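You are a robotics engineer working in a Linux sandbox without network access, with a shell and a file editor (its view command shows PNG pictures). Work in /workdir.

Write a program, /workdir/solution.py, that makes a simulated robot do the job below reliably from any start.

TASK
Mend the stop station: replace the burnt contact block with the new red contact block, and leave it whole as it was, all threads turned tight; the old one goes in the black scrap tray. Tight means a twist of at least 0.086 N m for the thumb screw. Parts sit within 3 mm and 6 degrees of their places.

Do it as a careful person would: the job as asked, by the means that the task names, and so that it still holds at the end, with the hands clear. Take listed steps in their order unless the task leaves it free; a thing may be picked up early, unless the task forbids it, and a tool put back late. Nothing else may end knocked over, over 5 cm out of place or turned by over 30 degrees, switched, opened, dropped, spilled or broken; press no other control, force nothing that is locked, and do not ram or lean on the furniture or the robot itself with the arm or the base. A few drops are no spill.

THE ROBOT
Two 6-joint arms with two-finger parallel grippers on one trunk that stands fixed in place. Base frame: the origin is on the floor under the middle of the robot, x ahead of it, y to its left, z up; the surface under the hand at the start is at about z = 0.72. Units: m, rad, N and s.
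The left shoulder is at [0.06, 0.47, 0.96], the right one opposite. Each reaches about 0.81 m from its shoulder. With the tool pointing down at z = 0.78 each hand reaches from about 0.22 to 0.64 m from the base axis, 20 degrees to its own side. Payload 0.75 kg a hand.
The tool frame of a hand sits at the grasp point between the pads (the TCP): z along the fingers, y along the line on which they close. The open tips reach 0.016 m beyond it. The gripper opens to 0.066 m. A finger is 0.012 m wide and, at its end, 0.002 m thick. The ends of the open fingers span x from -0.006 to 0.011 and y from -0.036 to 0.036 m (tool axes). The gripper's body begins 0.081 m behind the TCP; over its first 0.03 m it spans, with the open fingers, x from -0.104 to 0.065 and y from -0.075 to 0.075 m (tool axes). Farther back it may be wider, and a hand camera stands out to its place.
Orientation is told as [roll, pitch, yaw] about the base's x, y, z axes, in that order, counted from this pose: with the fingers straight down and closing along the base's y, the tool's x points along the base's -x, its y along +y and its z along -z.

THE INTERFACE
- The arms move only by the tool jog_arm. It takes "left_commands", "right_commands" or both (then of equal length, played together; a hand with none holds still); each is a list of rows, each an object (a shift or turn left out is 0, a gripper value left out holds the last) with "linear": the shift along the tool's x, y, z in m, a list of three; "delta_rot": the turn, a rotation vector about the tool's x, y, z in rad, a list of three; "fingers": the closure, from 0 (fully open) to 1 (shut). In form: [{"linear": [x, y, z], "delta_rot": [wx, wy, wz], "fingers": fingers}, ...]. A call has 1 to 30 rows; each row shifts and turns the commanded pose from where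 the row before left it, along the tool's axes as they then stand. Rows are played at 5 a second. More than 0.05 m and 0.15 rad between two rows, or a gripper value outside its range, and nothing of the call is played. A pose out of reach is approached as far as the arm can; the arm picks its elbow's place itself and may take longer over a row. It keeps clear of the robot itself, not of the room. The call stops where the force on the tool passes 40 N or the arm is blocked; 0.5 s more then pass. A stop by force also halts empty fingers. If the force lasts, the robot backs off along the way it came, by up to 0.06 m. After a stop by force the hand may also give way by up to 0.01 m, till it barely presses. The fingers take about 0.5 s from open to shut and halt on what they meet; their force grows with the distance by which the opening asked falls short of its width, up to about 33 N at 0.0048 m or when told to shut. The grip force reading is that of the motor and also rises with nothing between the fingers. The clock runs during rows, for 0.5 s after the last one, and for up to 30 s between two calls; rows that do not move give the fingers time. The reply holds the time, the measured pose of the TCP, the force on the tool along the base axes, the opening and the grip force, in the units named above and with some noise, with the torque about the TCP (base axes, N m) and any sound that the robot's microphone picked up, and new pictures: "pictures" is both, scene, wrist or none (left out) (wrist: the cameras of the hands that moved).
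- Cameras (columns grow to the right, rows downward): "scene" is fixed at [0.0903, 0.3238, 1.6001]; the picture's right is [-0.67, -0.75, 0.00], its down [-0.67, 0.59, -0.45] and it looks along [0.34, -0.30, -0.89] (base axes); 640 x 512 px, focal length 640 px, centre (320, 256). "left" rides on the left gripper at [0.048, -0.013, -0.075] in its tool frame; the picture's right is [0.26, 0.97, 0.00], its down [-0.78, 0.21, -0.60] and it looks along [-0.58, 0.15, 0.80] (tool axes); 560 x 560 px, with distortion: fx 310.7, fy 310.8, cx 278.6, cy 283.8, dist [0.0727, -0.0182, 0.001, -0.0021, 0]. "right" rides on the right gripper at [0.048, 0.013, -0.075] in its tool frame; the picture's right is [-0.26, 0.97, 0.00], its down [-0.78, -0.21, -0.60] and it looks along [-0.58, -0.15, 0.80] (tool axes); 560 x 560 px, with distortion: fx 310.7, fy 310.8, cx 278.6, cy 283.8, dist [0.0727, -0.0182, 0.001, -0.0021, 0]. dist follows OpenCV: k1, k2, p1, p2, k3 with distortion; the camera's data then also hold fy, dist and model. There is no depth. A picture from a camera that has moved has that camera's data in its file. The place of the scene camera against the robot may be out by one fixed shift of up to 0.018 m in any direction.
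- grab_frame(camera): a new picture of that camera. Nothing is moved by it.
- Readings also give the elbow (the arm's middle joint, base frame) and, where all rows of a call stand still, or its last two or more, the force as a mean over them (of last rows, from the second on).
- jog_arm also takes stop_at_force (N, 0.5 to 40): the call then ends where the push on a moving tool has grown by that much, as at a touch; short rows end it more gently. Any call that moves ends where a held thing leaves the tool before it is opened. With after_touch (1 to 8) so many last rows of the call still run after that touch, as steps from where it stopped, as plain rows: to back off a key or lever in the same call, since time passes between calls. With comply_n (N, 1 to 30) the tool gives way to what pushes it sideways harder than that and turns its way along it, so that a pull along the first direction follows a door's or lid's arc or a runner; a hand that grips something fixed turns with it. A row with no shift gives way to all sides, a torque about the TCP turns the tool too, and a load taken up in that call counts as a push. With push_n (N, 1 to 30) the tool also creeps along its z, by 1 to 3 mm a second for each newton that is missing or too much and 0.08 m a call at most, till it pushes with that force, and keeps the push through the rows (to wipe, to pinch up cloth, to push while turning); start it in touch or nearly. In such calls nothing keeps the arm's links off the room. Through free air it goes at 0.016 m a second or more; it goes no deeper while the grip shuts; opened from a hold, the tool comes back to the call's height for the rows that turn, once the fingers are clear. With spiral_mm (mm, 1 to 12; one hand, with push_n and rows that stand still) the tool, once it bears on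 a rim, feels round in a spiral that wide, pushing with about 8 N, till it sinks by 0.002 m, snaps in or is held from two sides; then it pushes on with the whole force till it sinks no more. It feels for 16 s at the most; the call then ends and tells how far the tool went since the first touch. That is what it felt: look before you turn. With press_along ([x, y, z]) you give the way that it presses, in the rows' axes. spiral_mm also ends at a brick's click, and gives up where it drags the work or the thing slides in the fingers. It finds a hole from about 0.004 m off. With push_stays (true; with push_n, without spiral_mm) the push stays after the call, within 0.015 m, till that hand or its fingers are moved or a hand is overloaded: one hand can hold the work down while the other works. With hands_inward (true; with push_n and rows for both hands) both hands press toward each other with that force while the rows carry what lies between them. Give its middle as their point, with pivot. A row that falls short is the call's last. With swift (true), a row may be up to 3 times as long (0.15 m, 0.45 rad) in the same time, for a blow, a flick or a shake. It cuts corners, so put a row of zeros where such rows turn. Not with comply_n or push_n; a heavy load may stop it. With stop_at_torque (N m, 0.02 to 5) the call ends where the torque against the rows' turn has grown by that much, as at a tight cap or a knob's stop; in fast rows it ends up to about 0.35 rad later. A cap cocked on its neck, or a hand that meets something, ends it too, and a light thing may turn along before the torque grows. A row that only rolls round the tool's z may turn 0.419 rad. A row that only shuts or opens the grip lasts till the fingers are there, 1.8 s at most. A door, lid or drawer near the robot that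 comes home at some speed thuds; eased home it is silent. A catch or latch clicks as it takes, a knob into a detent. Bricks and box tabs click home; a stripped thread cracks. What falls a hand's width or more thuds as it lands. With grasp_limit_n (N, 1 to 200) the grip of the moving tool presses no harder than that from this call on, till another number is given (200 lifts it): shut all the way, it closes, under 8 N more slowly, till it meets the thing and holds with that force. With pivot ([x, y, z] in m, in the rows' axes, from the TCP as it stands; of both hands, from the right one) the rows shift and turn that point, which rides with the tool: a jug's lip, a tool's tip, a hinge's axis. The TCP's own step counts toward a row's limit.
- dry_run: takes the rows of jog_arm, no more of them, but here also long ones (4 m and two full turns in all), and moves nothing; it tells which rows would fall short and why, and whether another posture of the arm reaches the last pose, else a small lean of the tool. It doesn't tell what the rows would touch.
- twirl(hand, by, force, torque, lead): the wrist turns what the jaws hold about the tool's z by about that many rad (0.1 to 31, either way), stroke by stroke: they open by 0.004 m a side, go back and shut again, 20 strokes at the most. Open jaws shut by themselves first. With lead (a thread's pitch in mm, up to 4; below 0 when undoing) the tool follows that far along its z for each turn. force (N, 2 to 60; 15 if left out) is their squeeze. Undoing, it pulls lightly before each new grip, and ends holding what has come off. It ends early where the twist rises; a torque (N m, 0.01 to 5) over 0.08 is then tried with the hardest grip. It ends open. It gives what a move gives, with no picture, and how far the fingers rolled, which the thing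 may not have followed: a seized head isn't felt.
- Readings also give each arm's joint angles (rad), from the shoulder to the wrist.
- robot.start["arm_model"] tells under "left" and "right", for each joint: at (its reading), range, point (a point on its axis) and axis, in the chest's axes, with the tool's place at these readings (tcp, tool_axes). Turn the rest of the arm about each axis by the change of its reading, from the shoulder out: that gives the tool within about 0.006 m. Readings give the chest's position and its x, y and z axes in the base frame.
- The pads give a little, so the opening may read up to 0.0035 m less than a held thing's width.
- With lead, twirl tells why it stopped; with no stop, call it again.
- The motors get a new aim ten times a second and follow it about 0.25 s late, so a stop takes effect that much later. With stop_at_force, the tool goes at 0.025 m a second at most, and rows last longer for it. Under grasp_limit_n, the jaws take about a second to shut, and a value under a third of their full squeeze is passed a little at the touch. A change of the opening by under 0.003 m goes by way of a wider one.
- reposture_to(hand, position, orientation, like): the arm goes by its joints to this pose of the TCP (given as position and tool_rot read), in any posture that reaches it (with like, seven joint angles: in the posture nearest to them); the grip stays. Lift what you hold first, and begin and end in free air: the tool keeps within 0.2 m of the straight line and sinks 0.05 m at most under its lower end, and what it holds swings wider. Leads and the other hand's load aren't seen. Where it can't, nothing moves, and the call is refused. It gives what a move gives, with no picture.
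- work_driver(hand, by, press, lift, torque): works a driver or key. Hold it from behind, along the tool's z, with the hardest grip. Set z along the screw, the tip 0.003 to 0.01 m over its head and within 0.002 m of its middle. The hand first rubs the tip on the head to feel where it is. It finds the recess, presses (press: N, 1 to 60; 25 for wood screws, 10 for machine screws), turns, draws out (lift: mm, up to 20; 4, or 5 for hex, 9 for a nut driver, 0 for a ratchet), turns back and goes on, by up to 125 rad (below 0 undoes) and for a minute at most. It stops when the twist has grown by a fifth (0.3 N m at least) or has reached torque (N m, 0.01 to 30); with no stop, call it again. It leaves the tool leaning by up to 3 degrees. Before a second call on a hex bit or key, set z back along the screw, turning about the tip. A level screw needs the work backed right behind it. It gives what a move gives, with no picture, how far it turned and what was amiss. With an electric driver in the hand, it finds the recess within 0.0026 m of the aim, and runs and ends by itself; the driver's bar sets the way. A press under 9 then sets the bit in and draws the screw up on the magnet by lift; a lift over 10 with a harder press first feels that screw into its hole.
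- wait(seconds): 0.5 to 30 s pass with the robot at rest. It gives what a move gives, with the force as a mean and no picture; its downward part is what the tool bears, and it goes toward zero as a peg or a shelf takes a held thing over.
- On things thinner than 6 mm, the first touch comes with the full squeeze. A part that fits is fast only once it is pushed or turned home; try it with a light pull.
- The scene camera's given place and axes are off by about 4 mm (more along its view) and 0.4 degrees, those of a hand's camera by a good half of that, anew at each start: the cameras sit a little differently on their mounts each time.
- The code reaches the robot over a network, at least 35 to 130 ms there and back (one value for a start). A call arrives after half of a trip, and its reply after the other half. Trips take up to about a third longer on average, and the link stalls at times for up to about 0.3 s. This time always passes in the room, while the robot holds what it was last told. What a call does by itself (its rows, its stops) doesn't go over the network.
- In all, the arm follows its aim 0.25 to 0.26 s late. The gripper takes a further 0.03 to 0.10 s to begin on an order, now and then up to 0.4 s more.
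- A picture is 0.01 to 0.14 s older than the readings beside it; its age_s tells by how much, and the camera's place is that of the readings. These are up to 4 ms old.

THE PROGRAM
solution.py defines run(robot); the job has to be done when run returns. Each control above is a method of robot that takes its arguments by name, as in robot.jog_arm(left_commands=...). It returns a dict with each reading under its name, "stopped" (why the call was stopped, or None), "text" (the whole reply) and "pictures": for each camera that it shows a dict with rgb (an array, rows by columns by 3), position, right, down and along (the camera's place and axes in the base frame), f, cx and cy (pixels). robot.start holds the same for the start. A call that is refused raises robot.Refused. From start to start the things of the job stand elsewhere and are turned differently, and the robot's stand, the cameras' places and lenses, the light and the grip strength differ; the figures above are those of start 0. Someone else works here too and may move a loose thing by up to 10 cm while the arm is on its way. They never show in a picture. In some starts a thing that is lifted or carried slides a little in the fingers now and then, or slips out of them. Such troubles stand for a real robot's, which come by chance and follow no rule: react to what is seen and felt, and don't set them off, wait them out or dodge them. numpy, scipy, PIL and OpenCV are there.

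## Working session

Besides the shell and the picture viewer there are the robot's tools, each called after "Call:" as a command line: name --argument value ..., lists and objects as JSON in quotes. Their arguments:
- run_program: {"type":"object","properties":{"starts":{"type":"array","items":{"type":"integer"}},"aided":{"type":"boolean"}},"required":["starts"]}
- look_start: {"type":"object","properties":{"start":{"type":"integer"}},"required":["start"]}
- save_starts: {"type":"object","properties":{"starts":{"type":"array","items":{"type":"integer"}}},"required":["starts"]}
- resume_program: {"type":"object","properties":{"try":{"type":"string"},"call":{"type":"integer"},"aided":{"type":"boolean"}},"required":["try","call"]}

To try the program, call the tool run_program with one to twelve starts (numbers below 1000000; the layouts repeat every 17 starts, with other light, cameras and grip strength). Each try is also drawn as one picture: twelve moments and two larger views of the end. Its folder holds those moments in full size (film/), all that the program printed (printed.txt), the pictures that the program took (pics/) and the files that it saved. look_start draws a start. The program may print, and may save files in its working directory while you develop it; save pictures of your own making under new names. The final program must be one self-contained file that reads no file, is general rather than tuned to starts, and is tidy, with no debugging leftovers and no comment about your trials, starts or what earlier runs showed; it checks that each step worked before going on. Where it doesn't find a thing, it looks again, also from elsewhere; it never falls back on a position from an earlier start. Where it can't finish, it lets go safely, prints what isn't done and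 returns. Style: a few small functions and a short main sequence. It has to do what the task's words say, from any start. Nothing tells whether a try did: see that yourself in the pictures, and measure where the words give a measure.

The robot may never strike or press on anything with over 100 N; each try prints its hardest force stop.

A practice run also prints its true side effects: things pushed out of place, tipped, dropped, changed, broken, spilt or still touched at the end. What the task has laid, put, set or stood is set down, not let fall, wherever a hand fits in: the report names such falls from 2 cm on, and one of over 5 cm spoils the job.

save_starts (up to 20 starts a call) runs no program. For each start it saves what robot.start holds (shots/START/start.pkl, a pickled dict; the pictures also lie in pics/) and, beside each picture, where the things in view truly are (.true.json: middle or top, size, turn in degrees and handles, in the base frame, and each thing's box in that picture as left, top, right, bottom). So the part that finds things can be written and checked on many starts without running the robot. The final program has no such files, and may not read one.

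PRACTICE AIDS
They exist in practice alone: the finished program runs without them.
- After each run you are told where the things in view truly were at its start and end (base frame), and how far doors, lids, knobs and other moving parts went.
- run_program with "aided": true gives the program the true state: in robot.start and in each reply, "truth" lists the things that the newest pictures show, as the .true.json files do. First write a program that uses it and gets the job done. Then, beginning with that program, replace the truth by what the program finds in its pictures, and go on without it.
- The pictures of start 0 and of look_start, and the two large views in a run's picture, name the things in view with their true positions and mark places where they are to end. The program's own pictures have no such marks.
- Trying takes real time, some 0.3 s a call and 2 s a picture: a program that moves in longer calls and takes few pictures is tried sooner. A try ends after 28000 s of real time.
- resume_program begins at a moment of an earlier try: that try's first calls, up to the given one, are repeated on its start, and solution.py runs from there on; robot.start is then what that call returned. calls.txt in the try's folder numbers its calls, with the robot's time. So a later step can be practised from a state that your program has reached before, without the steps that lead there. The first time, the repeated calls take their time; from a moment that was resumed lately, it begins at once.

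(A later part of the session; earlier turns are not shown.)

View /workdir/tmp/ov0.png

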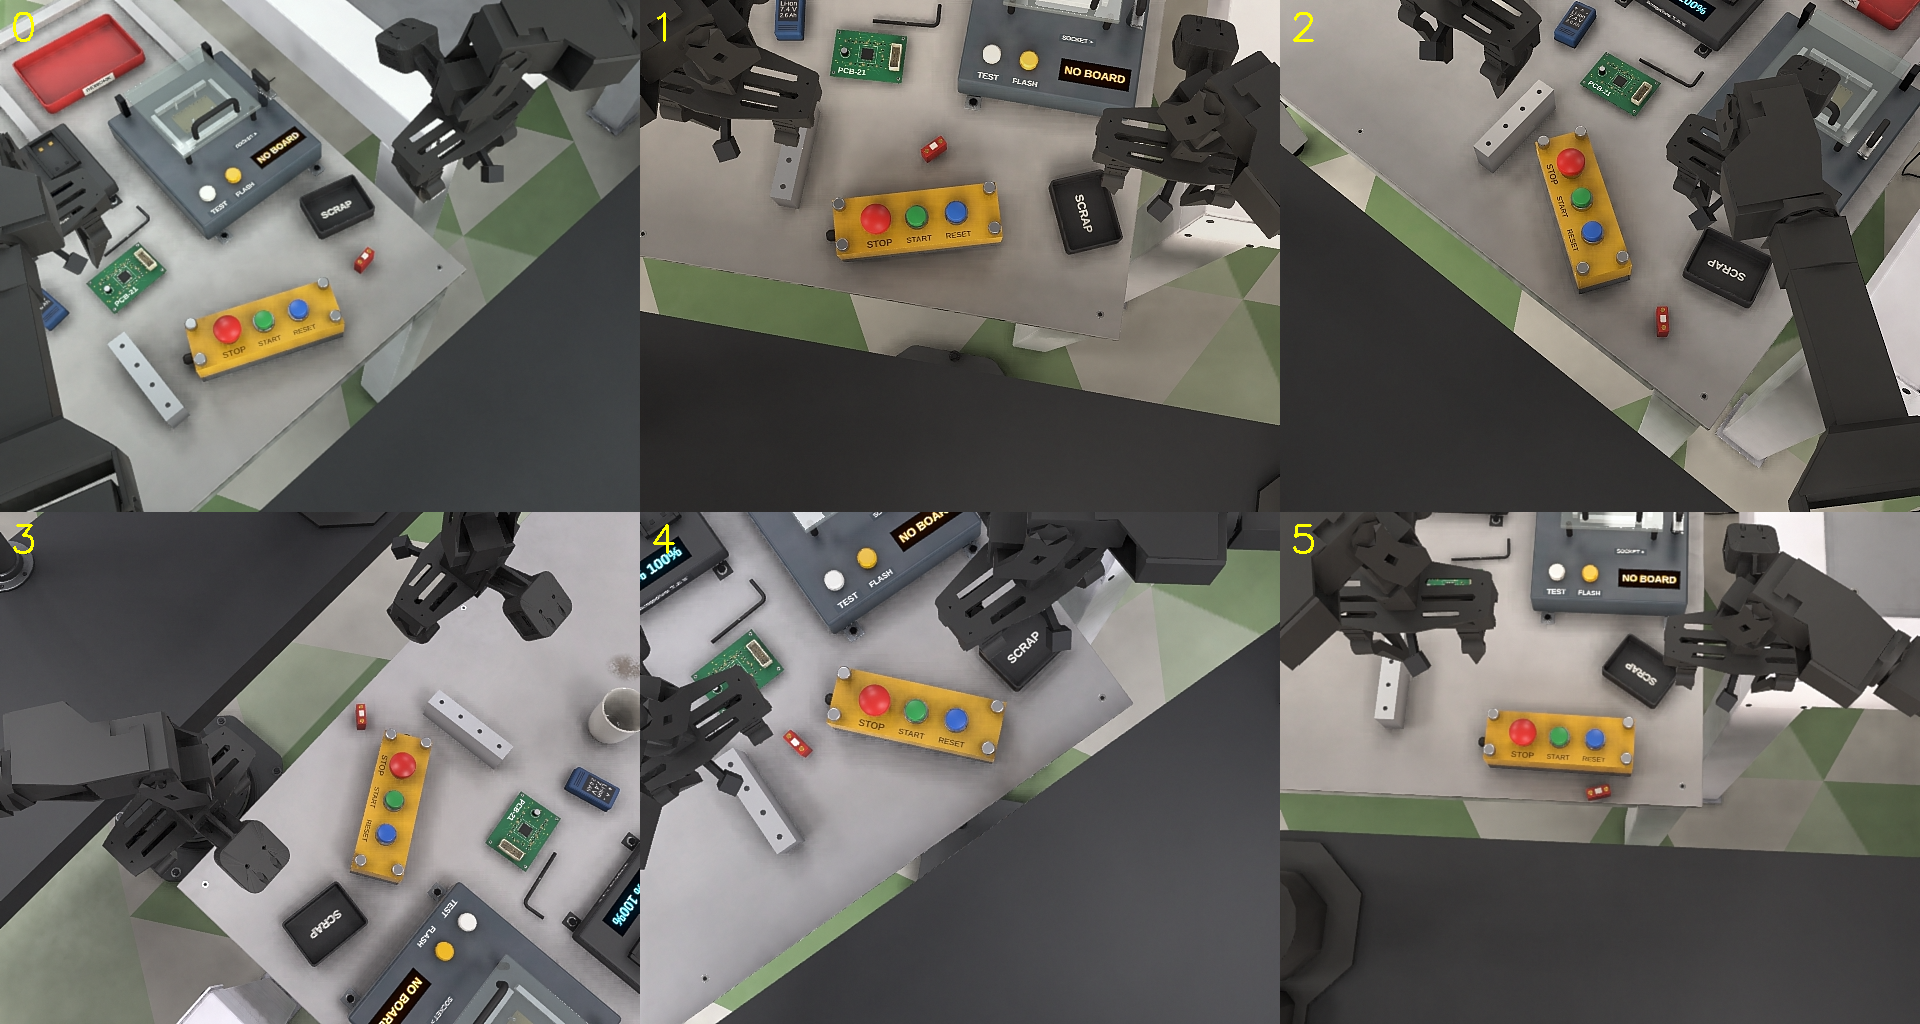

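View /workdir/tmp/ov1.png

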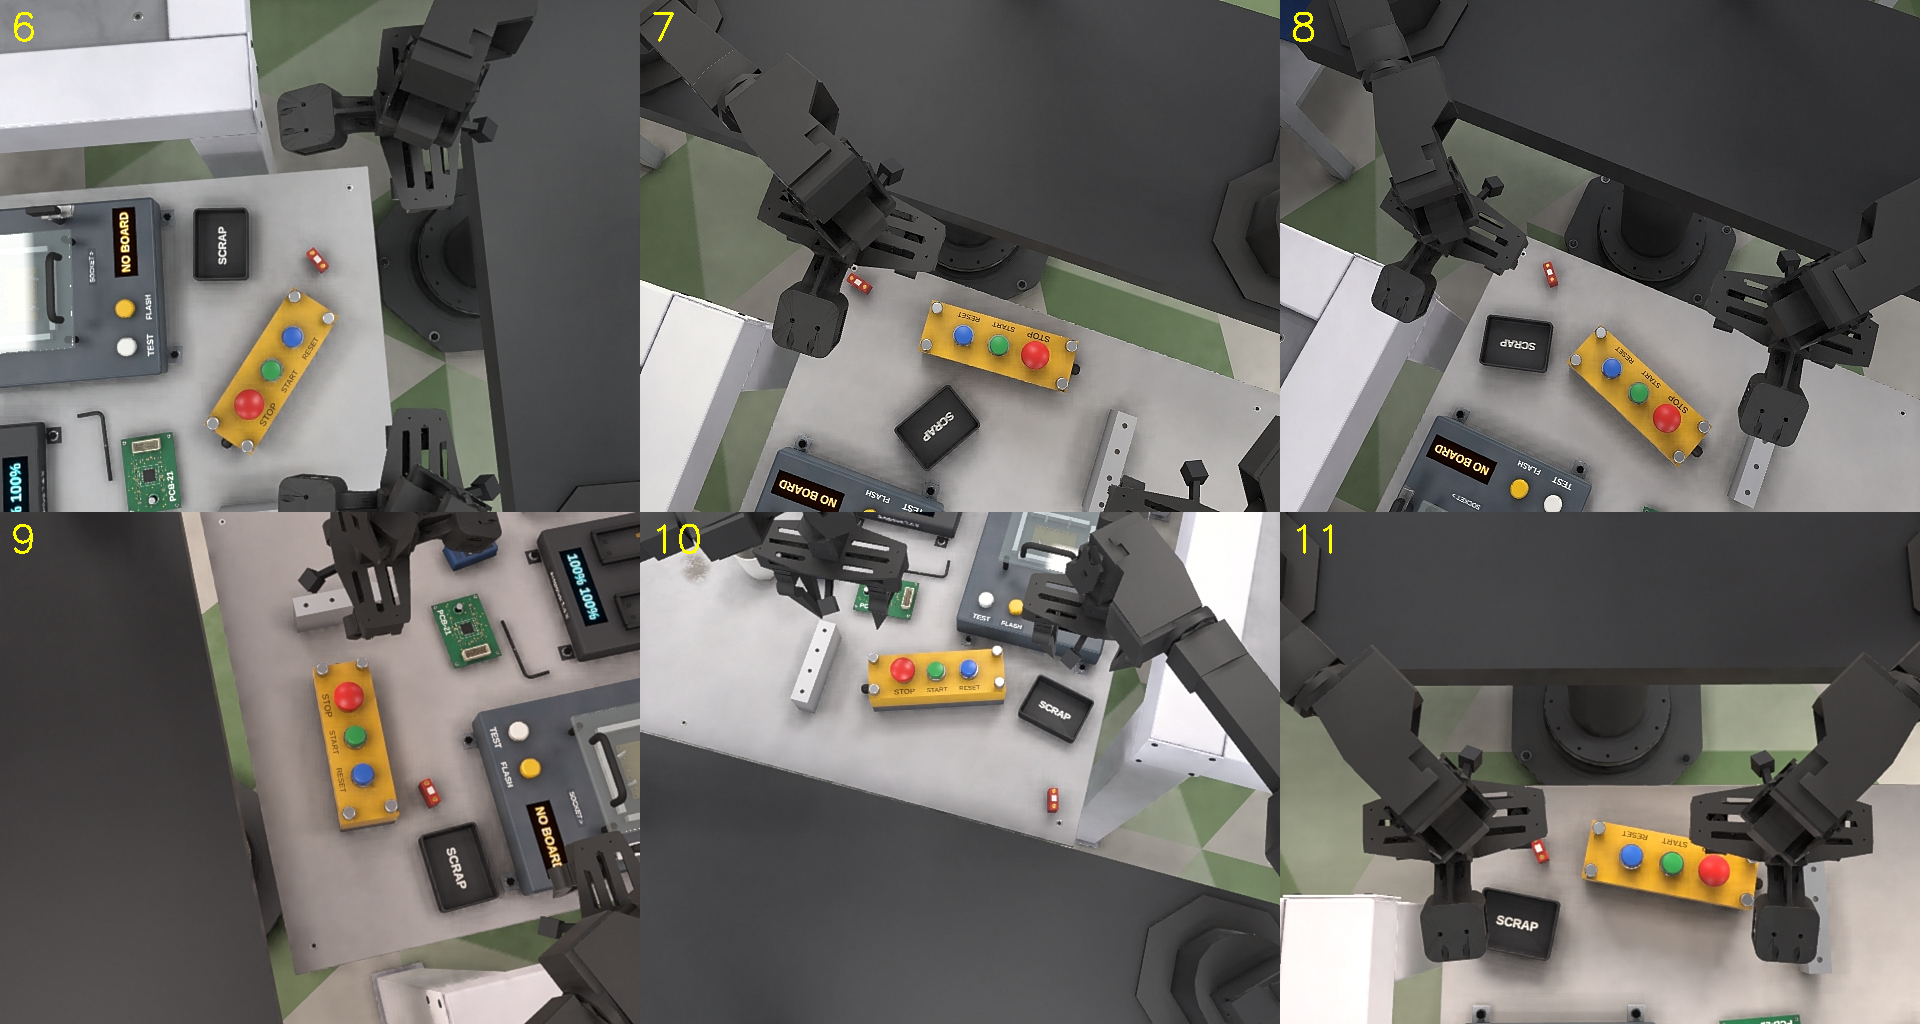

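View /workdir/tmp/ov2.png

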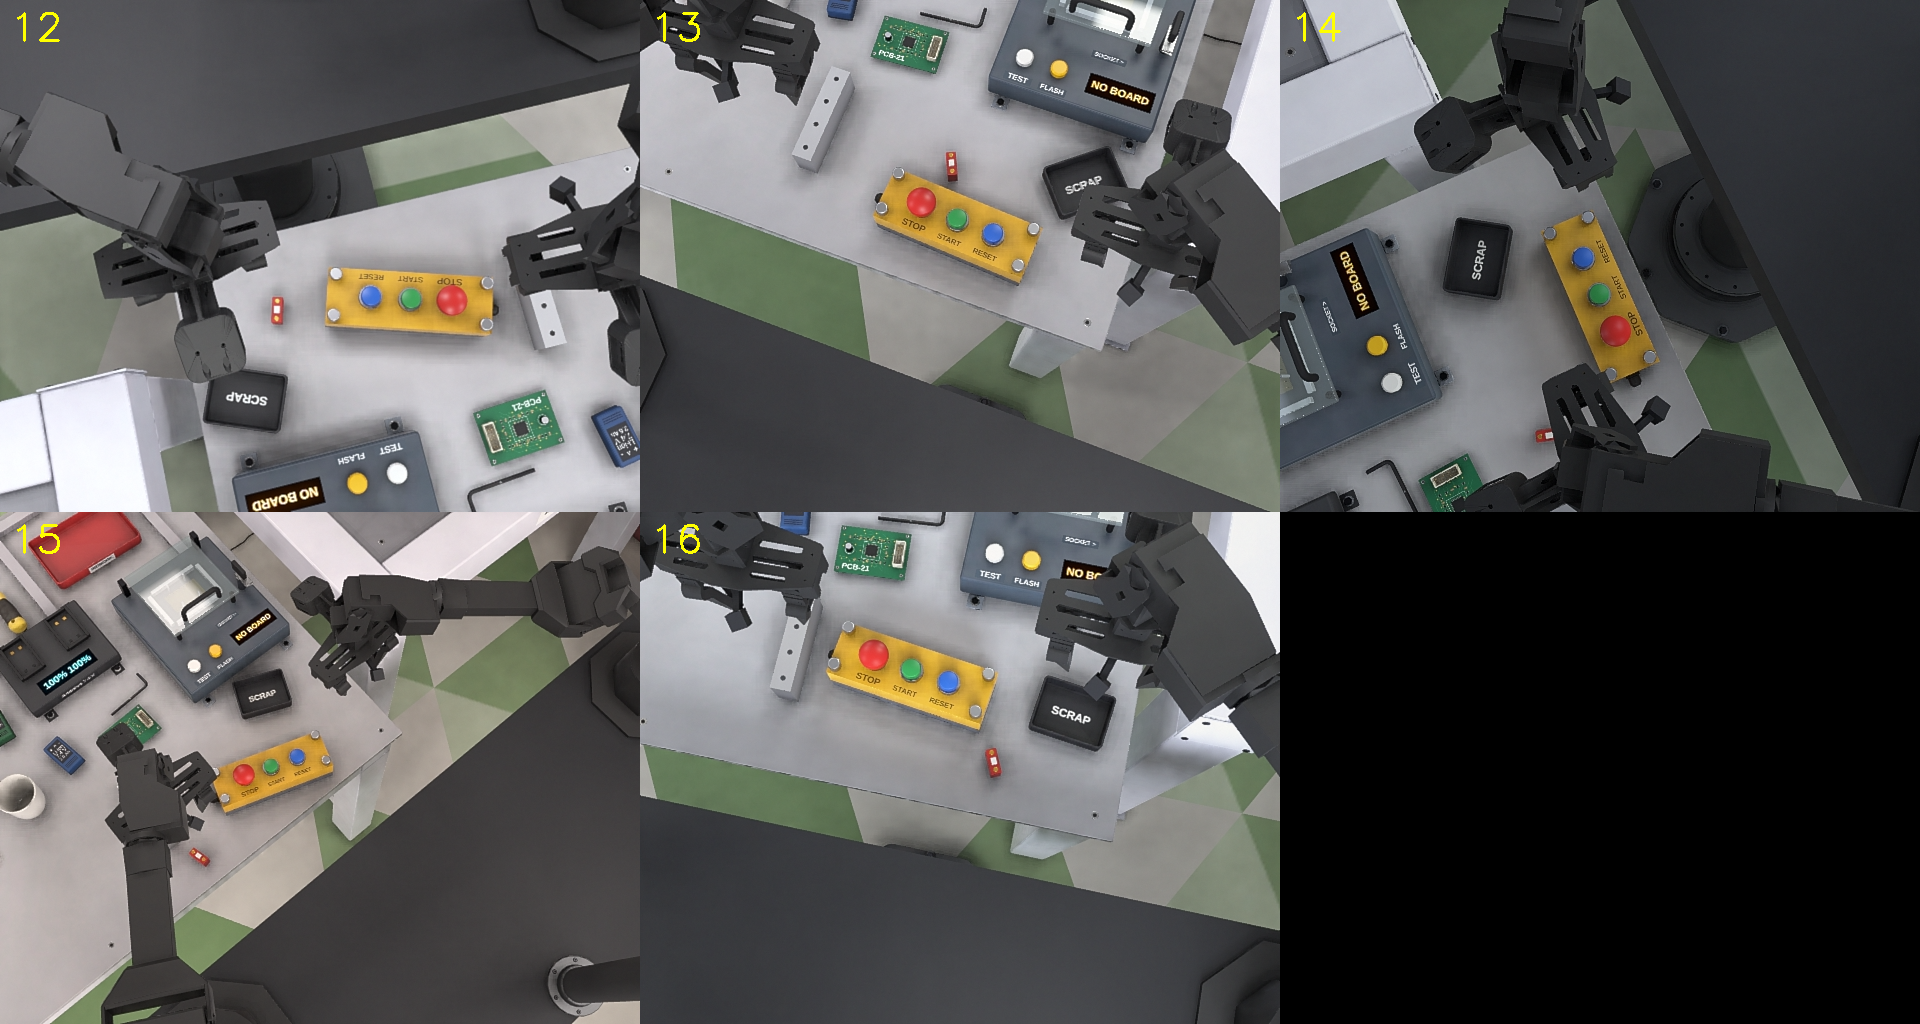

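```bash
cd /workdir; mkdir -p dev; cat > dev/lib0.py <<'E'
import numpy as np, cv2, pickle, json
from scipy.spatial.transform import Rotation as Rot
np.set_printoptions(precision=4, suppress=True, linewidth=200)
R0 = np.diag([-1., 1., -1.])
def rot(v): return Rot.from_rotvec(v).as_matrix()
def log(R): return Rot.from_matrix(R).as_rotvec()
def down(yaw): return rot([0,0,yaw]) @ R0
LOG=[]
def dump():
    pickle.dump(LOG, open('log.pkl','wb'))
class Arm:
    def __init__(s, robot, side):
        s.robot, s.side = robot, side
        s.take(robot.start)
        s.cp, s.cR = s.p.copy(), s.R.copy()
    def take(s, r):
        s.r = r
        s.p = np.array(r[s.side+'_position'])
        s.R = Rot.from_euler('xyz', r[s.side+'_tool_rot']).as_matrix() @ R0
        s.f = np.array(r[s.side+'_ft_force']); s.tq=np.array(r[s.side+'_wrist_torque'])
        s.gap = r[s.side+'_finger_gap']; s.q=np.array(r[s.side+'_joint angles'])
        LOG.append(r)
        return r
    def jog(s, rows, **kw):
        return s.take(s.robot.jog_arm(**{s.side+'_commands': rows}, **kw))
    def rows(s, p, R, step=0.03, turn=0.12, n=1):
        p=np.array(p,float)
        w = log(s.cR.T @ R); d = p - s.cp
        n = max(n, int(np.ceil(np.linalg.norm(d)/step)), int(np.ceil(np.linalg.norm(w)/turn)))
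        out=[dict(linear=((s.cR @ rot(w*i/n)).T @ d/n).tolist(), delta_rot=(w/n).tolist()) for i in range(n)]
        s.cp, s.cR = p, R
        return out
    def go(s, p, R=None, step=0.03, turn=0.12, n=1, rest=0, fingers=None, **kw):
        rows = s.rows(p, s.cR if R is None else R, step, turn, n) + [{}]*rest
        rows=[dict(r) for r in rows]
        for r in rows:
            r.setdefault('linear',[0,0,0])
        if fingers is not None: rows[0]['fingers']=fingers
        while len(rows)>30:
            s.jog(rows[:30]); rows=rows[30:]
        return s.jog(rows, **kw)
    def show(s, tag=''):
        print(tag, 't',s.r['t'],'p',s.p,'p-cmd mm',np.round((s.p-s.cp)*1e3,1),'rot-cmd deg',np.round(np.degrees(log(s.R@s.cR.T)),2),'F',s.f,'T',s.tq,'gap',s.gap,'stop',s.r['stopped'])
def things(r,name): return [t for t in (r['truth'] if isinstance(r['truth'],list) else r['truth']['things']) if t['name']==name]
E
cat > dev/e1.py <<'E'
def run(robot):
    print(type(robot.start['truth'])); print(robot.start['truth'])
    L=Arm(robot,'left'); R=Arm(robot,'right')
    L.go(L.cp, rest=2); L.show('zero')
    L.go(L.cp, rest=2); L.show('zero')
    R.go([0.3,-0.25,1.0]); R.show('away')
    lid=things(robot.start,'stop station lid')[0]
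    c=np.array(lid['centre']); yaw=np.radians(lid['yaw']+90)
    for z in [0.95,0.90,0.85]:
        r=L.go([c[0],c[1],z],down(yaw),pictures='both'); L.show('over')
    print(r['text']); print(r.keys()); print(r['truth'])
    for dy in [0.05,-0.05,0.0]:
        r=L.go([c[0],c[1]+dy,z],down(yaw),pictures='wrist'); L.show('dy')
    for f in [0.3,0.6,0.8,1.0]:
        r=L.go(L.cp,fingers=f,rest=2,pictures='wrist'); L.show('f')
    for d in [0.001]*5+[-0.001]*8:
        r=L.go(L.cp+[d,0,0]); L.show('dx')
    for d in [0.001]*5+[-0.001]*8:
        r=L.go(L.cp+[0,0,d]); L.show('dz')
    for a in [0.8,1.57,-0.8,-1.57]:
        r=L.go(L.cp,down(yaw+a),fingers=0,pictures='wrist'); L.show('yaw')
    dump()
E
cat dev/lib0.py dev/e1.py > solution.py
```

```text
(no output)
```

Call:
run_program --starts '[0]' --aided true

```text
start 0: the program ran to its end; ended at 50 s after 43 calls; force stops 0; side effects: none; picture: runs/003_start0/film.png
truly, at the start (base frame, m): stop station base middle [0.372, 0.187, 0.741], turned -113.0 degrees; stop station lid middle [0.368, 0.179, 0.764], turned -113.0 degrees; red contact block middle [0.361, -0.006, 0.735], turned -170.0 degrees; red button head middle [0.387, 0.225, 0.789], turned -113.0 degrees; green button head middle [0.368, 0.179, 0.784], turned -113.0 degrees; blue button head middle [0.349, 0.133, 0.784], turned -113.0 degrees; thumb screw middle [0.381, 0.277, 0.762], turned -113.0 degrees; thumb screw middle [0.429, 0.257, 0.762], turned -113.0 degrees; thumb screw middle [0.308, 0.101, 0.762], turned -113.0 degrees; thumb screw middle [0.356, 0.081, 0.762], turned -113.0 degrees; black scrap tray top [0.459, -0.04, 0.724], turned -104.0 degrees; screw stand middle [0.42, 0.345, 0.744], turned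 -90.0 degrees; circuit board middle [0.58, 0.28, 0.729], turned -86.0 degrees; small white cup middle [0.58, 0.5, 0.759], turned -90.0 degrees; battery pack middle [0.62, 0.4, 0.731], turned -80.0 degrees; hex key middle [0.655, 0.24, 0.722], turned -85.0 degrees
truly, at the end (base frame, m): stop station base middle [0.372, 0.187, 0.741], turned -113.0 degrees; stop station lid middle [0.368, 0.179, 0.764], turned -113.0 degrees; red contact block middle [0.361, -0.006, 0.735], turned -170.0 degrees; red button head middle [0.387, 0.225, 0.789], turned -113.0 degrees; green button head middle [0.368, 0.179, 0.784], turned -113.0 degrees; blue button head middle [0.349, 0.133, 0.784], turned -113.0 degrees; thumb screw middle [0.429, 0.257, 0.762], turned -113.0 degrees; thumb screw middle [0.308, 0.101, 0.762], turned -113.0 degrees; thumb screw middle [0.356, 0.081, 0.762], turned -113.0 degrees; black scrap tray top [0.459, -0.04, 0.724], turned -104.0 degrees; screw stand middle [0.42, 0.345, 0.744], turned -90.0 degrees; test button middle [0.592, 0.11, 0.772], slid to -0.0 (shut 0.0, open 0.004); circuit board middle [0.58, 0.28, 0.729], turned -86.0 degrees; flash button middle [0.592, 0.06, 0.772], slid to -0.0 (shut 0.0, open 0.004); black scrap tray middle [0.459, -0.04, 0.732], turned -104.0 degrees; hex key middle [0.655, 0.24, 0.722], turned -85.0 degrees
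truly, parts that move: test button slides from 0 (shut) to 4 (open) mm: -0 at the start, -0 to -0 on the way, -0 at the end; flash button slides from 0 (shut) to 4 (open) mm: -0 at the start, -0 to -0 on the way, -0 at the end
.  -5.9] rot-cmd deg [ 0.68  0.15 -0.03] F [ 9.3 -8.8 -4.2] T [-0.12 -0.11  0.  ] gap 0.0 stop None
dz t 30.2 p [0.3674 0.1808 0.8452] p-cmd mm [ 2.4  1.8 -6.8] rot-cmd deg [0.68 0.15 0.08] F [ 7.2 -7.5 -4.8] T [-0.18 -0.17  0.  ] gap 0.0 stop None
dz t 30.9 p [0.3674 0.1807 0.8465] p-cmd mm [ 2.4  1.7 -6.5] rot-cmd deg [0.68 0.15 0.08] F [ 8.2 -7.8 -4.6] T [-0.18 -0.19  0.  ] gap 0.0 stop None
dz t 31.7 p [0.3671 0.1812 0.8474] p-cmd mm [ 2.1  2.2 -6.6] rot-cmd deg [0.73 0.25 0.08] F [ 8.4 -7.2 -4.3] T [-0.16 -0.13 -0.04] gap 0.0 stop None
dz t 32.5 p [0.3666 0.1817 0.8472] p-cmd mm [ 1.6  2.7 -7.8] rot-cmd deg [0.9  0.36 0.08] F [ 5.2 -5.4 -5.1] T [-0.19 -0.18 -0.01] gap 0.0 stop None
dz t 33.3 p [0.3666 0.1817 0.8473] p-cmd mm [ 1.6  2.7 -6.7] rot-cmd deg [0.9  0.36 0.08] F [ 5.1 -4.  -5. ] T [-0.04 -0.05  0.  ] gap 0.0 stop None
dz t 34.1 p [0.3666 0.1817 0.8474] p-cmd mm [ 1.6  2.7 -5.6] rot-cmd deg [0.88 0.31 0.08] F [ 4.6 -5.3 -3.4] T [ 0.09  0.11 -0.01] gap 0.0 stop None
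dz t 35.1 p [0.3667 0.1815 0.8475] p-cmd mm [ 1.7  2.5 -4.5] rot-cmd deg [0.88 0.31 0.08] F [ 5.3 -3.8 -2.2] T [ 0.1   0.17 -0.01] gap 0.0 stop None
dz t 35.9 p [0.367  0.1812 0.8476] p-cmd mm [ 2.   2.2 -3.4] rot-cmd deg [0.68 0.15 0.02] F [ 4.5 -2.8 -1.6] T [0.13 0.16 0.01] gap 0.0 stop None
dz t 36.7 p [0.3673 0.1807 0.8478] p-cmd mm [ 2.3  1.7 -2.2] rot-cmd deg [0.59 0.06 0.02] F [ 5.4 -5.2 -1.1] T [0.13 0.15 0.  ] gap 0.0 stop None
dz t 37.4 p [0.3677 0.1803 0.8477] p-cmd mm [ 2.7  1.3 -1.3] rot-cmd deg [ 0.5  -0.15 -0.03] F [ 6.9 -6.  -0.5] T [0.15 0.2  0.02] gap 0.0 stop None
dz t 38.2 p [0.3682 0.18   0.8477] p-cmd mm [ 3.2  1.  -0.3] rot-cmd deg [ 0.37 -0.16 -0.03] F [ 3.9 -4.1  0.2] T [ 0.13  0.15 -0.04] gap 0.0 stop None
dz t 39.0 p [0.3684 0.1798 0.8476] p-cmd mm [3.4 0.8 0.6] rot-cmd deg [ 0.32 -0.26 -0.03] F [ 3.4 -2.5  1.7] T [0.15 0.18 0.03] gap 0.0 stop None
yaw t 41.8 p [0.3686 0.1795 0.8472] p-cmd mm [3.6 0.5 0.2] rot-cmd deg [ 0.31 -0.43 -0.03] F [ 4.7 -4.3  1.3] T [ 0.11  0.23 -0.01] gap 0.0654 stop None
yaw t 43.8 p [0.3684 0.1798 0.847 ] p-cmd mm [3.4 0.8 0. ] rot-cmd deg [ 0.28 -0.37  0.02] F [ 0.  -0.7  0.8] T [-0.05  0.05  0.09] gap 0.0654 stop None
yaw t 48.4 p [0.3671 0.1804 0.8462] p-cmd mm [ 2.1  1.4 -0.8] rot-cmd deg [ 0.31 -0.31  0.31] F [ 1.3 -2.6  0.2] T [ 0.01  0.02 -0.01] gap 0.0654 stop None
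yaw t 50.5 p [0.3667 0.1807 0.8462] p-cmd mm [ 1.7  1.7 -0.8] rot-cmd deg [ 0.37 -0.15  0.54] F [-1.1  1.  -2.2] T [-0.15 -0.15  0.02] gap 0.0654 stop None
```

```bash
cd /workdir; ls runs/003_start0 runs/003_start0/pics; cut -c1-420 runs/003_start0/printed.txt | head -62; head -5 runs/003_start0/calls.txt | cut -c1-300
```

```text
runs/003_start0:
calls.txt
film
film.png
log.pkl
pics
printed.txt
solution.py

runs/003_start0/pics:
000_left.json
000_left.png
000_right.json
000_right.png
000_scene.json
000_scene.png
004_left.json
004_left.png
004_scene.json
004_scene.png
005_left.json
005_left.png
005_scene.json
005_scene.png
006_left.json
006_left.png
006_scene.json
006_scene.png
007_left.json
007_left.png
008_left.json
008_left.png
009_left.json
009_left.png
010_left.json
010_left.png
011_left.json
011_left.png
013_left.json
013_left.png
014_left.json
014_left.png
045_left.json
045_left.png
046_left.json
046_left.png
048_left.json
048_left.png
049_left.json
049_left.png
<class 'list'>
[{'name': 'stop station base', 'centre': [0.372, 0.187, 0.741], 'size': [0.228, 0.072, 0.042], 'yaw': -113.0, 'tilt': 0, 'foot_top_z': [0.72, 0.762]}, {'name': 'stop station lid', 'centre': [0.368, 0.179, 0.764], 'size': [0.21, 0.072, 0.044], 'yaw': -113.0, 'tilt': 0, 'foot_top_z': [0.742, 0.786]}, {'name': 'red contact block', 'centre': [0.361, -0.006, 0.735], 'size': [0.014, 0.034, 0.03], 'yaw': -170.0, 'tilt': 0, 
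zero t 1.5 p [0.4711 0.3444 1.0022] p-cmd mm [0.  0.1 0. ] rot-cmd deg [0.   0.   0.06] F [-0.6  0.  -1.3] T [-0.03 -0.11  0.  ] gap 0.0659 stop None
zero t 2.7 p [0.4711 0.3444 1.0022] p-cmd mm [0.  0.1 0. ] rot-cmd deg [0.   0.   0.06] F [-0.1  0.2 -1.3] T [-0.04 -0.17  0.02] gap 0.0659 stop None
away t 4.9 p [ 0.3018 -0.2494  0.9993] p-cmd mm [ 1.8  0.6 -0.7] rot-cmd deg [ 0.23  0.4  -0.17] F [8.2 7.3 2.5] T [-0.2   0.14 -0.01] gap 0.066 stop None
over t 7.0 p [0.3685 0.1787 0.9544] p-cmd mm [ 0.5 -0.3  4.4] rot-cmd deg [-0.08 -0.78  0.03] F [-0.5  0.2  2.9] T [ 0.19  0.14 -0.02] gap 0.0659 stop None
over t 8.1 p [0.3699 0.1767 0.9059] p-cmd mm [ 1.9 -2.3  5.9] rot-cmd deg [-0.26 -0.76 -0.09] F [ 1.5 -1.1  4.4] T [ 0.1   0.15 -0.02] gap 0.0659 stop None
over t 9.2 p [0.3715 0.1762 0.8544] p-cmd mm [ 3.5 -2.8  4.4] rot-cmd deg [-0.16 -0.68  0.03] F [ 0.5 -1.9  4.2] T [0.06 0.16 0.03] gap 0.0659 stop None
t: 9.2
left_position: [0.3715, 0.1762, 0.8544]
left_tool_rot: [0.002, -0.012, -0.401]
left_ft_force: [0.5, -1.9, 4.2]
left_wrist_torque: [0.06, 0.16, 0.03]
left_finger_gap: 0.0659
left_gripper_force: 0.0
left_joint angles: [0.759, 0.4, 0.0, 1.73, -0.007, 1.002, 0.36]
left_elbow: [0.1833, 0.3507, 1.2148]
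right_position: [0.3009, -0.25, 0.9987]
right_tool_rot: [-0.014, 0.016, 0.0]
right_ft_force: [6.5, 5.9, 1.2]
right_wrist_torque: [-0.19, 0.13, 0.04]
right_finger_gap: 0.066
right_gripper_force: 0.0
right_joint angles: [0.738, -0.073, 0.0, 1.862, 0.002, 1.374, 0.738]
right_elbow: [0.0875, -0.4464, 1.2677]
left joints allow a turn about the tool's z of: [3.316, -2.618]
chest position: [0.0, -0.0002, 0.9602]
chest axes: [[1.0, 0.0, 0.0], [0.0, 1.0, 0.0], [0.0, 0.0, 1.0]]
dict_keys(['stopped', 'text', 't', 'left_position', 'left_tool_rot', 'left_ft_force', 'left_wrist_torque', 'left_finger_gap', 'left_gripper_force', 'left_joint angles', 'left_elbow', 'right_position', 'right_tool_rot', 'right_ft_force', 'right_wrist_torque', 'right_finger_gap', 'right_gripper_force', 'right_joint angles', 'right_elbow', "left joints allow a turn about the tool's z of", 'chest position', 'chest axes',
[{'name': 'stop station base', 'centre': [0.372, 0.187, 0.741], 'size': [0.228, 0.072, 0.042], 'yaw': -113.0, 'tilt': 0, 'foot_top_z': [0.72, 0.762]}, {'name': 'stop station lid', 'centre': [0.368, 0.179, 0.764], 'size': [0.21, 0.072, 0.044], 'yaw': -113.0, 'tilt': 0, 'foot_top_z': [0.742, 0.786]}, {'name': 'red contact block', 'centre': [0.361, -0.006, 0.735], 'size': [0.014, 0.034, 0.03], 'yaw': -170.0, 'tilt': 0, 
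dy t 10.2 p [0.3686 0.23   0.8435] p-cmd mm [ 0.6  1.  -6.5] rot-cmd deg [0.68 0.28 0.31] F [ 9.5 -7.4 -2.7] T [0.12 0.13 0.03] gap 0.0659 stop None
dy t 11.6 p [0.3669 0.1311 0.8503] p-cmd mm [-1.1  2.1  0.3] rot-cmd deg [ 0.28 -0.37  0.03] F [-7.2  7.8 -0.3] T [-0.18 -0.07  0.01] gap 0.0659 stop None
dy t 12.6 p [0.3694 0.1783 0.8425] p-cmd mm [ 1.4 -0.7 -7.5] rot-cmd deg [0.86 0.26 0.36] F [ 9.  -8.3 -4.8] T [0.11 0.14 0.06] gap 0.0659 stop None
f t 14.1 p [0.3688 0.1789 0.8422] p-cmd mm [ 0.8 -0.1 -7.8] rot-cmd deg [0.73 0.25 0.02] F [ 9.6 -8.9 -4. ] T [0.11 0.2  0.04] gap 0.0459 stop None
f t 15.5 p [0.3682 0.1796 0.8426] p-cmd mm [ 0.2  0.6 -7.4] rot-cmd deg [0.9  0.36 0.02] F [ 2.3 -3.4 -4.7] T [-0.16 -0.2   0.02] gap 0.0261 stop None
f t 16.9 p [0.3683 0.1795 0.8428] p-cmd mm [ 0.3  0.5 -7.2] rot-cmd deg [0.77 0.36 0.02] F [ 8.1 -6.2 -4. ] T [0.11 0.2  0.04] gap 0.0131 stop None
f t 18.3 p [0.3685 0.1793 0.8429] p-cmd mm [ 0.5  0.3 -7.1] rot-cmd deg [0.78 0.23 0.02] F [ 7.3 -7.  -3.7] T [0.12 0.21 0.  ] gap 0.0 stop None
dx t 19.2 p [0.3685 0.1794 0.843 ] p-cmd mm [-0.5  0.4 -7. ] rot-cmd deg [0.78 0.23 0.02] F [ 6.5 -7.3 -3.3] T [0.11 0.13 0.01] gap 0.0 stop None
dx t 19.9 p [0.3693 0.18   0.8428] p-cmd mm [-0.7  1.  -7.2] rot-cmd deg [0.73 0.25 0.08] F [ 3.2 -2.4 -3.6] T [ 0.   -0.01  0.06] gap 0.0 stop None
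dx t 20.7 p [0.3698 0.1804 0.843 ] p-cmd mm [-1.2  1.4 -7. ] rot-cmd deg [0.73 0.25 0.02] F [ 2.  -2.8 -4.2] T [-0.08  0.02  0.06] gap 0.0 stop None
dx t 21.5 p [0.37   0.1816 0.8432] p-cmd mm [-2.   2.6 -6.8] rot-cmd deg [0.77 0.36 0.02] F [-2.   1.  -4.6] T [-0.17 -0.14  0.05] gap 0.0 stop None
dx t 22.3 p [0.3707 0.1818 0.8432] p-cmd mm [-2.3  2.8 -6.8] rot-cmd deg [0.73 0.25 0.02] F [-2.3  1.8 -4.5] T [-0.12 -0.1   0.02] gap 0.0 stop None
dx t 23.1 p [0.3709 0.1817 0.8435] p-cmd mm [-1.1  2.7 -6.5] rot-cmd deg [0.73 0.25 0.02] F [-0.1  0.1 -4. ] T [-0.11 -0.03  0.02] gap 0.0 stop None
dx t 23.9 p [0.371  0.1816 0.8436] p-cmd mm [ 0.   2.6 -6.4] rot-cmd deg [0.73 0.25 0.02] F [ 2.5 -3.1 -3.8] T [-0.02 -0.03 -0.03] gap 0.0 stop None
dx t 24.7 p [0.3709 0.1816 0.8439] p-cmd mm [ 0.9  2.6 -6.1] rot-cmd deg [0.73 0.25 0.02] F [ 6.3 -5.  -3.2] T [ 0.05  0.06 -0.02] gap 0.0 stop None
dx t 25.4 p [0.3709 0.1816 0.844 ] p-cmd mm [ 1.9  2.6 -6. ] rot-cmd deg [0.73 0.25 0.02] F [ 6.  -5.2 -3.5] T [ 0.04  0.07 -0.02] gap 0.0 stop None
dx t 26.2 p [0.3704 0.1808 0.8441] p-cmd mm [ 2.4  1.8 -5.9] rot-cmd deg [0.64 0.04 0.02] F [ 6.1 -5.8 -3.8] T [-0.06 -0.05 -0.02] gap 0.0 stop None
dx t 27.0 p [0.3698 0.1801 0.8442] p-cmd mm [ 2.8  1.1 -5.8] rot-cmd deg [0.68 0.15 0.08] F [ 9.1 -8.5 -3.6] T [-0.05 -0.03  0.01] gap 0.0 stop None
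dx t 27.8 p [0.3695 0.18   0.8442] p-cmd mm [ 3.5  1.  -5.8] rot-cmd deg [0.68 0.15 0.08] F [ 8.1 -8.  -4.1] T [-0.04 -0.03  0.03] gap 0.0 stop None
dx t 28.6 p [0.3682 0.1811 0.8438] p-cmd mm [ 3.2  2.1 -6.2] rot-cmd deg [0.75 0.3  0.02] F [ 9.4 -8.5 -4.2] T [ 0.03  0.05 -0.04] gap 0.0 stop None
dz t 29.4 p [0.3686 0.181  0.8451] p-cmd mm [ 3.6  2.  -5.9] rot-cmd deg [ 0.68  0.15 -0.03] F [ 9.3 -8.8 -4.2] T [-0.12 -0.11  0.  ] gap 0.0 stop None
dz t 30.2 p [0.3674 0.1808 0.8452] p-cmd mm [ 2.4  1.8 -6.8] rot-cmd deg [0.68 0.15 0.08] F [ 7.2 -7.5 -4.8] T [-0.18 -0.17  0.  ] gap 0.0 stop None
dz t 30.9 p [0.3674 0.1807 0.8465] p-cmd mm [ 2.4  1.7 -6.5] rot-cmd deg [0.68 0.15 0.08] F [ 8.2 -7.8 -4.6] T [-0.18 -0.19  0.  ] gap 0.0 stop None
dz t 31.7 p [0.3671 0.1812 0.8474] p-cmd mm [ 2.1  2.2 -6.6] rot-cmd deg [0.73 0.25 0.08] F [ 8.4 -7.2 -4.3] T [-0.16 -0.13 -0.04] gap 0.0 stop None
dz t 32.5 p [0.3666 0.1817 0.8472] p-cmd mm [ 1.6  2.7 -7.8] rot-cmd deg [0.9  0.36 0.08] F [ 5.2 -5.4 -5.1] T [-0.19 -0.18 -0.01] gap 0.0 stop None
dz t 33.3 p [0.3666 0.1817 0.8473] p-cmd mm [ 1.6  2.7 -6.7] rot-cmd deg [0.9  0.36 0.08] F [ 5.1 -4.  -5. ] T [-0.04 -0.05  0.  ] gap 0.0 stop None
dz t 34.1 p [0.3666 0.1817 0.8474] p-cmd mm [ 1.6  2.7 -5.6] rot-cmd deg [0.88 0.31 0.08] F [ 4.6 -5.3 -3.4] T [ 0.09  0.11 -0.01] gap 0.0 stop None
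dz t 35.1 p [0.3667 0.1815 0.8475] p-cmd mm [ 1.7  2.5 -4.5] rot-cmd deg [0.88 0.31 0.08] F [ 5.3 -3.8 -2.2] T [ 0.1   0.17 -0.01] gap 0.0 stop None
dz t 35.9 p [0.367  0.1812 0.8476] p-cmd mm [ 2.   2.2 -3.4] rot-cmd deg [0.68 0.15 0.02] F [ 4.5 -2.8 -1.6] T [0.13 0.16 0.01] gap 0.0 stop None
dz t 36.7 p [0.3673 0.1807 0.8478] p-cmd mm [ 2.3  1.7 -2.2] rot-cmd deg [0.59 0.06 0.02] F [ 5.4 -5.2 -1.1] T [0.13 0.15 0.  ] gap 0.0 stop None
dz t 37.4 p [0.3677 0.1803 0.8477] p-cmd mm [ 2.7  1.3 -1.3] rot-cmd deg [ 0.5  -0.15 -0.03] F [ 6.9 -6.  -0.5] T [0.15 0.2  0.02] gap 0.0 stop None
dz t 38.2 p [0.3682 0.18   0.8477] p-cmd mm [ 3.2  1.  -0.3] rot-cmd deg [ 0.37 -0.16 -0.03] F [ 3.9 -4.1  0.2] T [ 0.13  0.15 -0.04] gap 0.0 stop None
1 1.5 s jog_arm
2 2.7 s jog_arm
3 4.9 s jog_arm
4 7.0 s jog_arm
5 8.1 s jog_arm
```

```bash
cd /workdir; cat > dev/mont.py <<'E'
import sys, cv2, numpy as np
# usage: mont.py out ncols scale files...
out,n,sc=sys.argv[1],int(sys.argv[2]),float(sys.argv[3])
ims=[]
for f in sys.argv[4:]:
    im=cv2.imread(f); im=cv2.resize(im,None,fx=sc,fy=sc,interpolation=cv2.INTER_AREA if sc<1 else cv2.INTER_CUBIC)
    cv2.putText(im,f.split('/')[-1][:-4],(4,16),0,0.5,(0,255,255),1); ims.append(im)
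h=max(i.shape[0] for i in ims); w=max(i.shape[1] for i in ims)
ims=[cv2.copyMakeBorder(i,0,h-i.shape[0],0,w-i.shape[1],0) for i in ims]
while len(ims)%n: ims.append(ims[0]*0)
cv2.imwrite(out,np.vstack([np.hstack(ims[i:i+n]) for i in range(0,len(ims),n)]))
E
P=runs/003_start0/pics; python3 dev/mont.py tmp/m.png 3 1 $P/004_left.png $P/006_left.png $P/013_left.png $P/014_left.png $P/046_left.png $P/049_left.png; python3 -c "
import pickle
L=pickle.load(open('runs/003_start0/log.pkl','rb'))
print([t['name'] for t in L[7]['truth']]); print(L[7].keys())"
```

```text
['stop station base', 'stop station lid', 'red contact block', 'red button head', 'green button head', 'blue button head', 'thumb screw', 'thumb screw', 'thumb screw', 'thumb screw', 'black scrap tray', 'screw stand', 'test button', 'circuit board', 'flash button', 'black scrap tray']
dict_keys(['stopped', 'text', 't', 'left_position', 'left_tool_rot', 'left_ft_force', 'left_wrist_torque', 'left_finger_gap', 'left_gripper_force', 'left_joint angles', 'left_elbow', 'right_position', 'right_tool_rot', 'right_ft_force', 'right_wrist_torque', 'right_finger_gap', 'right_gripper_force', 'right_joint angles', 'right_elbow', "left joints allow a turn about the tool's z of", 'chest position', 'chest axes', 'truth', 'pictures'])
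```

View /workdir/tmp/m.png

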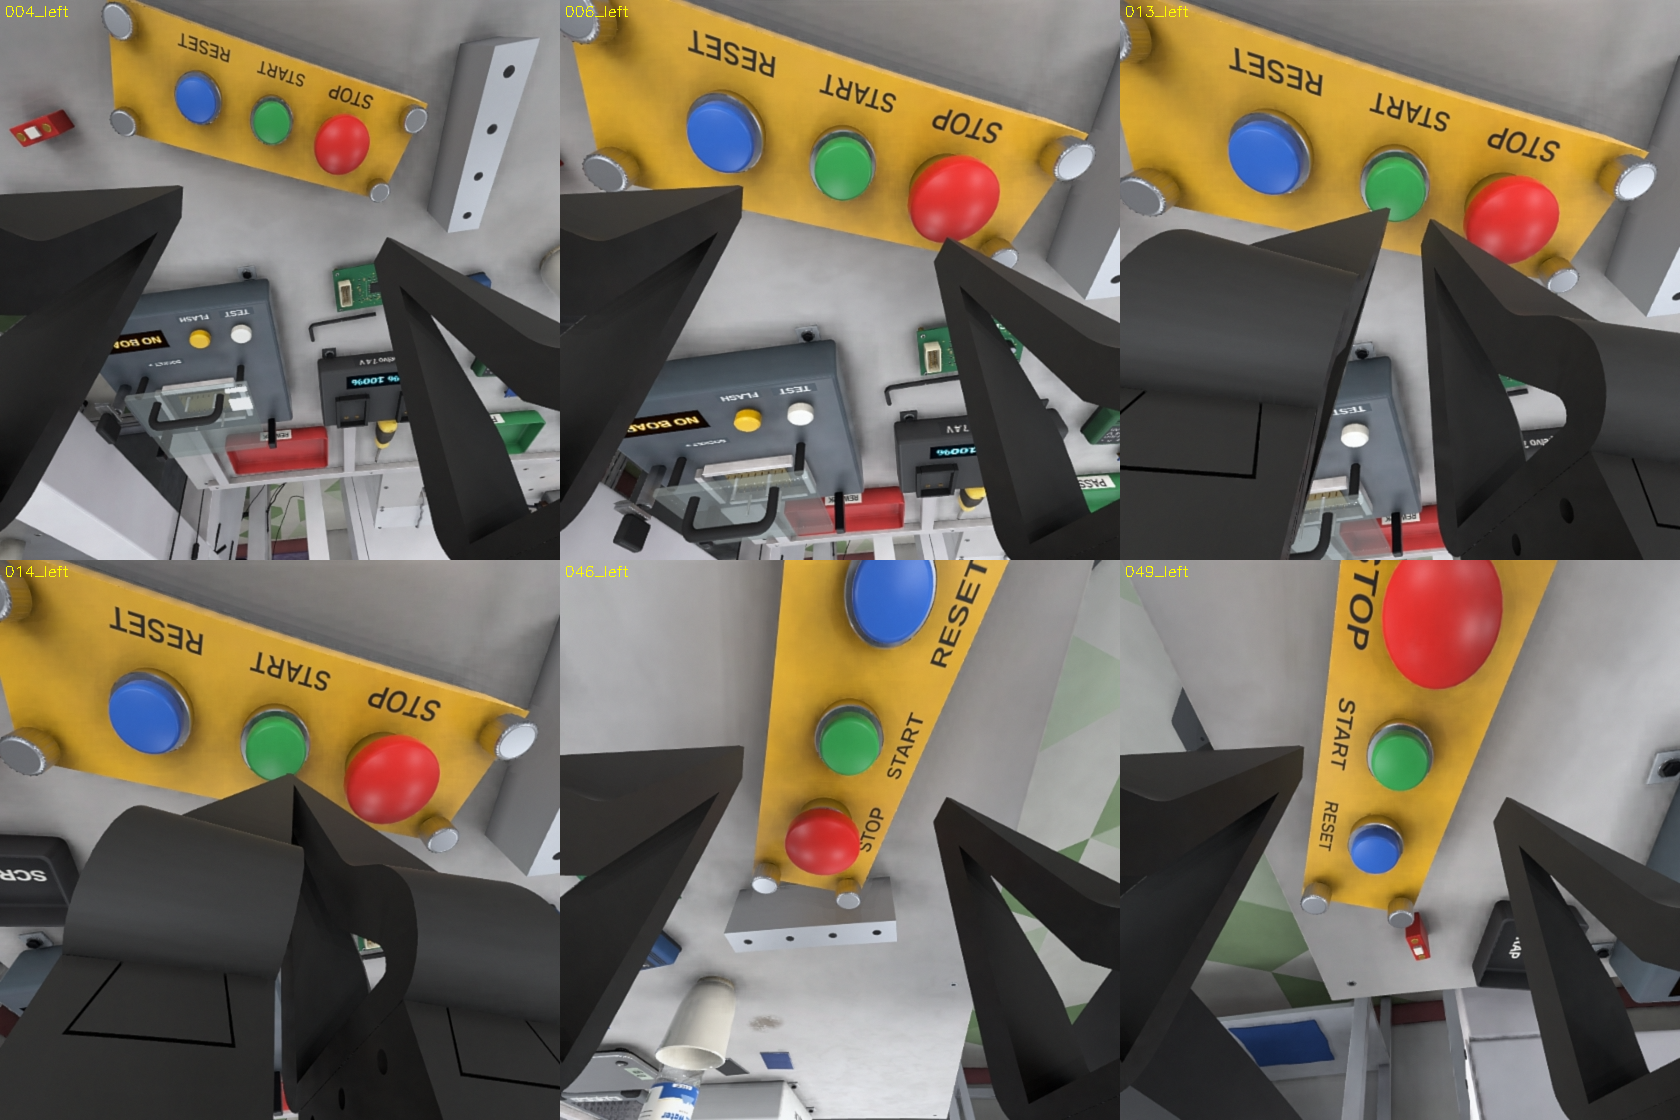

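```bash
cd /workdir; cat > dev/e2.py <<'E'
def run(robot):
    L=Arm(robot,'left'); R=Arm(robot,'right')
    R.go([0.3,-0.35,1.0])
    lid=things(robot.start,'stop station lid')[0]
    c=np.array(lid['centre']); yaw=np.radians(lid['yaw']+90)
    Rz=rot([0,0,yaw])
    def at(A,x,y,z,a,pitch=0):
        p=c*[1,1,0]+Rz@[x,y,0]+[0,0,z]
        r=A.go(p,rot([0,0,yaw+a])@rot([0,pitch,0])@R0,pictures='wrist',rest=1); A.show(str((x,y,z,a)))
    at(L,0,0,0.95,0); at(L,0,0,0.9,0,0.35); at(L,0.0,0,0.87,0,0.35)
    at(L,-0.06,0,0.86,0); at(L,-0.1,0,0.80,0); at(L,-0.1,0,0.76,0); at(L,-0.08,0.08,0.76,0); at(L,-0.08,-0.08,0.76,0)
    at(L,-0.08,-0.08,0.85,0)
    at(L,-0.026,-0.096,0.83,0); at(L,0.026,-0.096,0.83,0); at(L,0.026,-0.096,0.83,1.57); at(L,0,-0.15,0.83,1.57); at(L,0,-0.15,0.78,1.57); at(L,0,-0.1,0.86,1.57)
    at(L,0,0.096,0.86,0); at(L,-0.026,0.096,0.83,0); at(L,0.026,0.096,0.83,0); at(L,0,0.15,0.83,-1.57); at(L,0,0.2,0.83,-1.57)
    s=np.array(things(robot.start,'screw stand')[0]['centre'])
    for dx,dy,z,a in [(0,0,0.9,0),(0,0,0.84,0),(0,0,0.84,-1.57),(0,0.05,0.80,-1.57),(-0.05,0,0.80,0)]:
        L.go([s[0]+dx,s[1]+dy,z],down(a),pictures='wrist',rest=1)
    L.go([0.35,0.4,1.0],down(0))
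    at(R,0,0,0.95,0); at(R,0,0,0.9,0,0.35); at(R,-0.026,-0.096,0.83,0); at(R,0.026,-0.096,0.83,0);at(R,-0.026,0.096,0.83,0); at(R,0.026,0.096,0.83,0); at(R,0,0,0.9,0)
    b=things(robot.start,'red contact block')[0]; s=np.array(b['centre']); a0=np.radians(b['yaw']-180)
    for dx,dy,z,a in [(0,0,0.85,0),(0,0,0.79,0),(0,0,0.79,1.57),(-0.04,0,0.77,0),(-0.04,0,0.77,1.57)]:
        R.go([s[0],s[1],z]+rot([0,0,a+a0])@[dx,dy,0],down(a+a0),pictures='wrist',rest=1)
    R.go(R.cp+[0,0,0.15])
    dump()
E
cat dev/lib0.py dev/e2.py > solution.py
```

```text
(no output)
```

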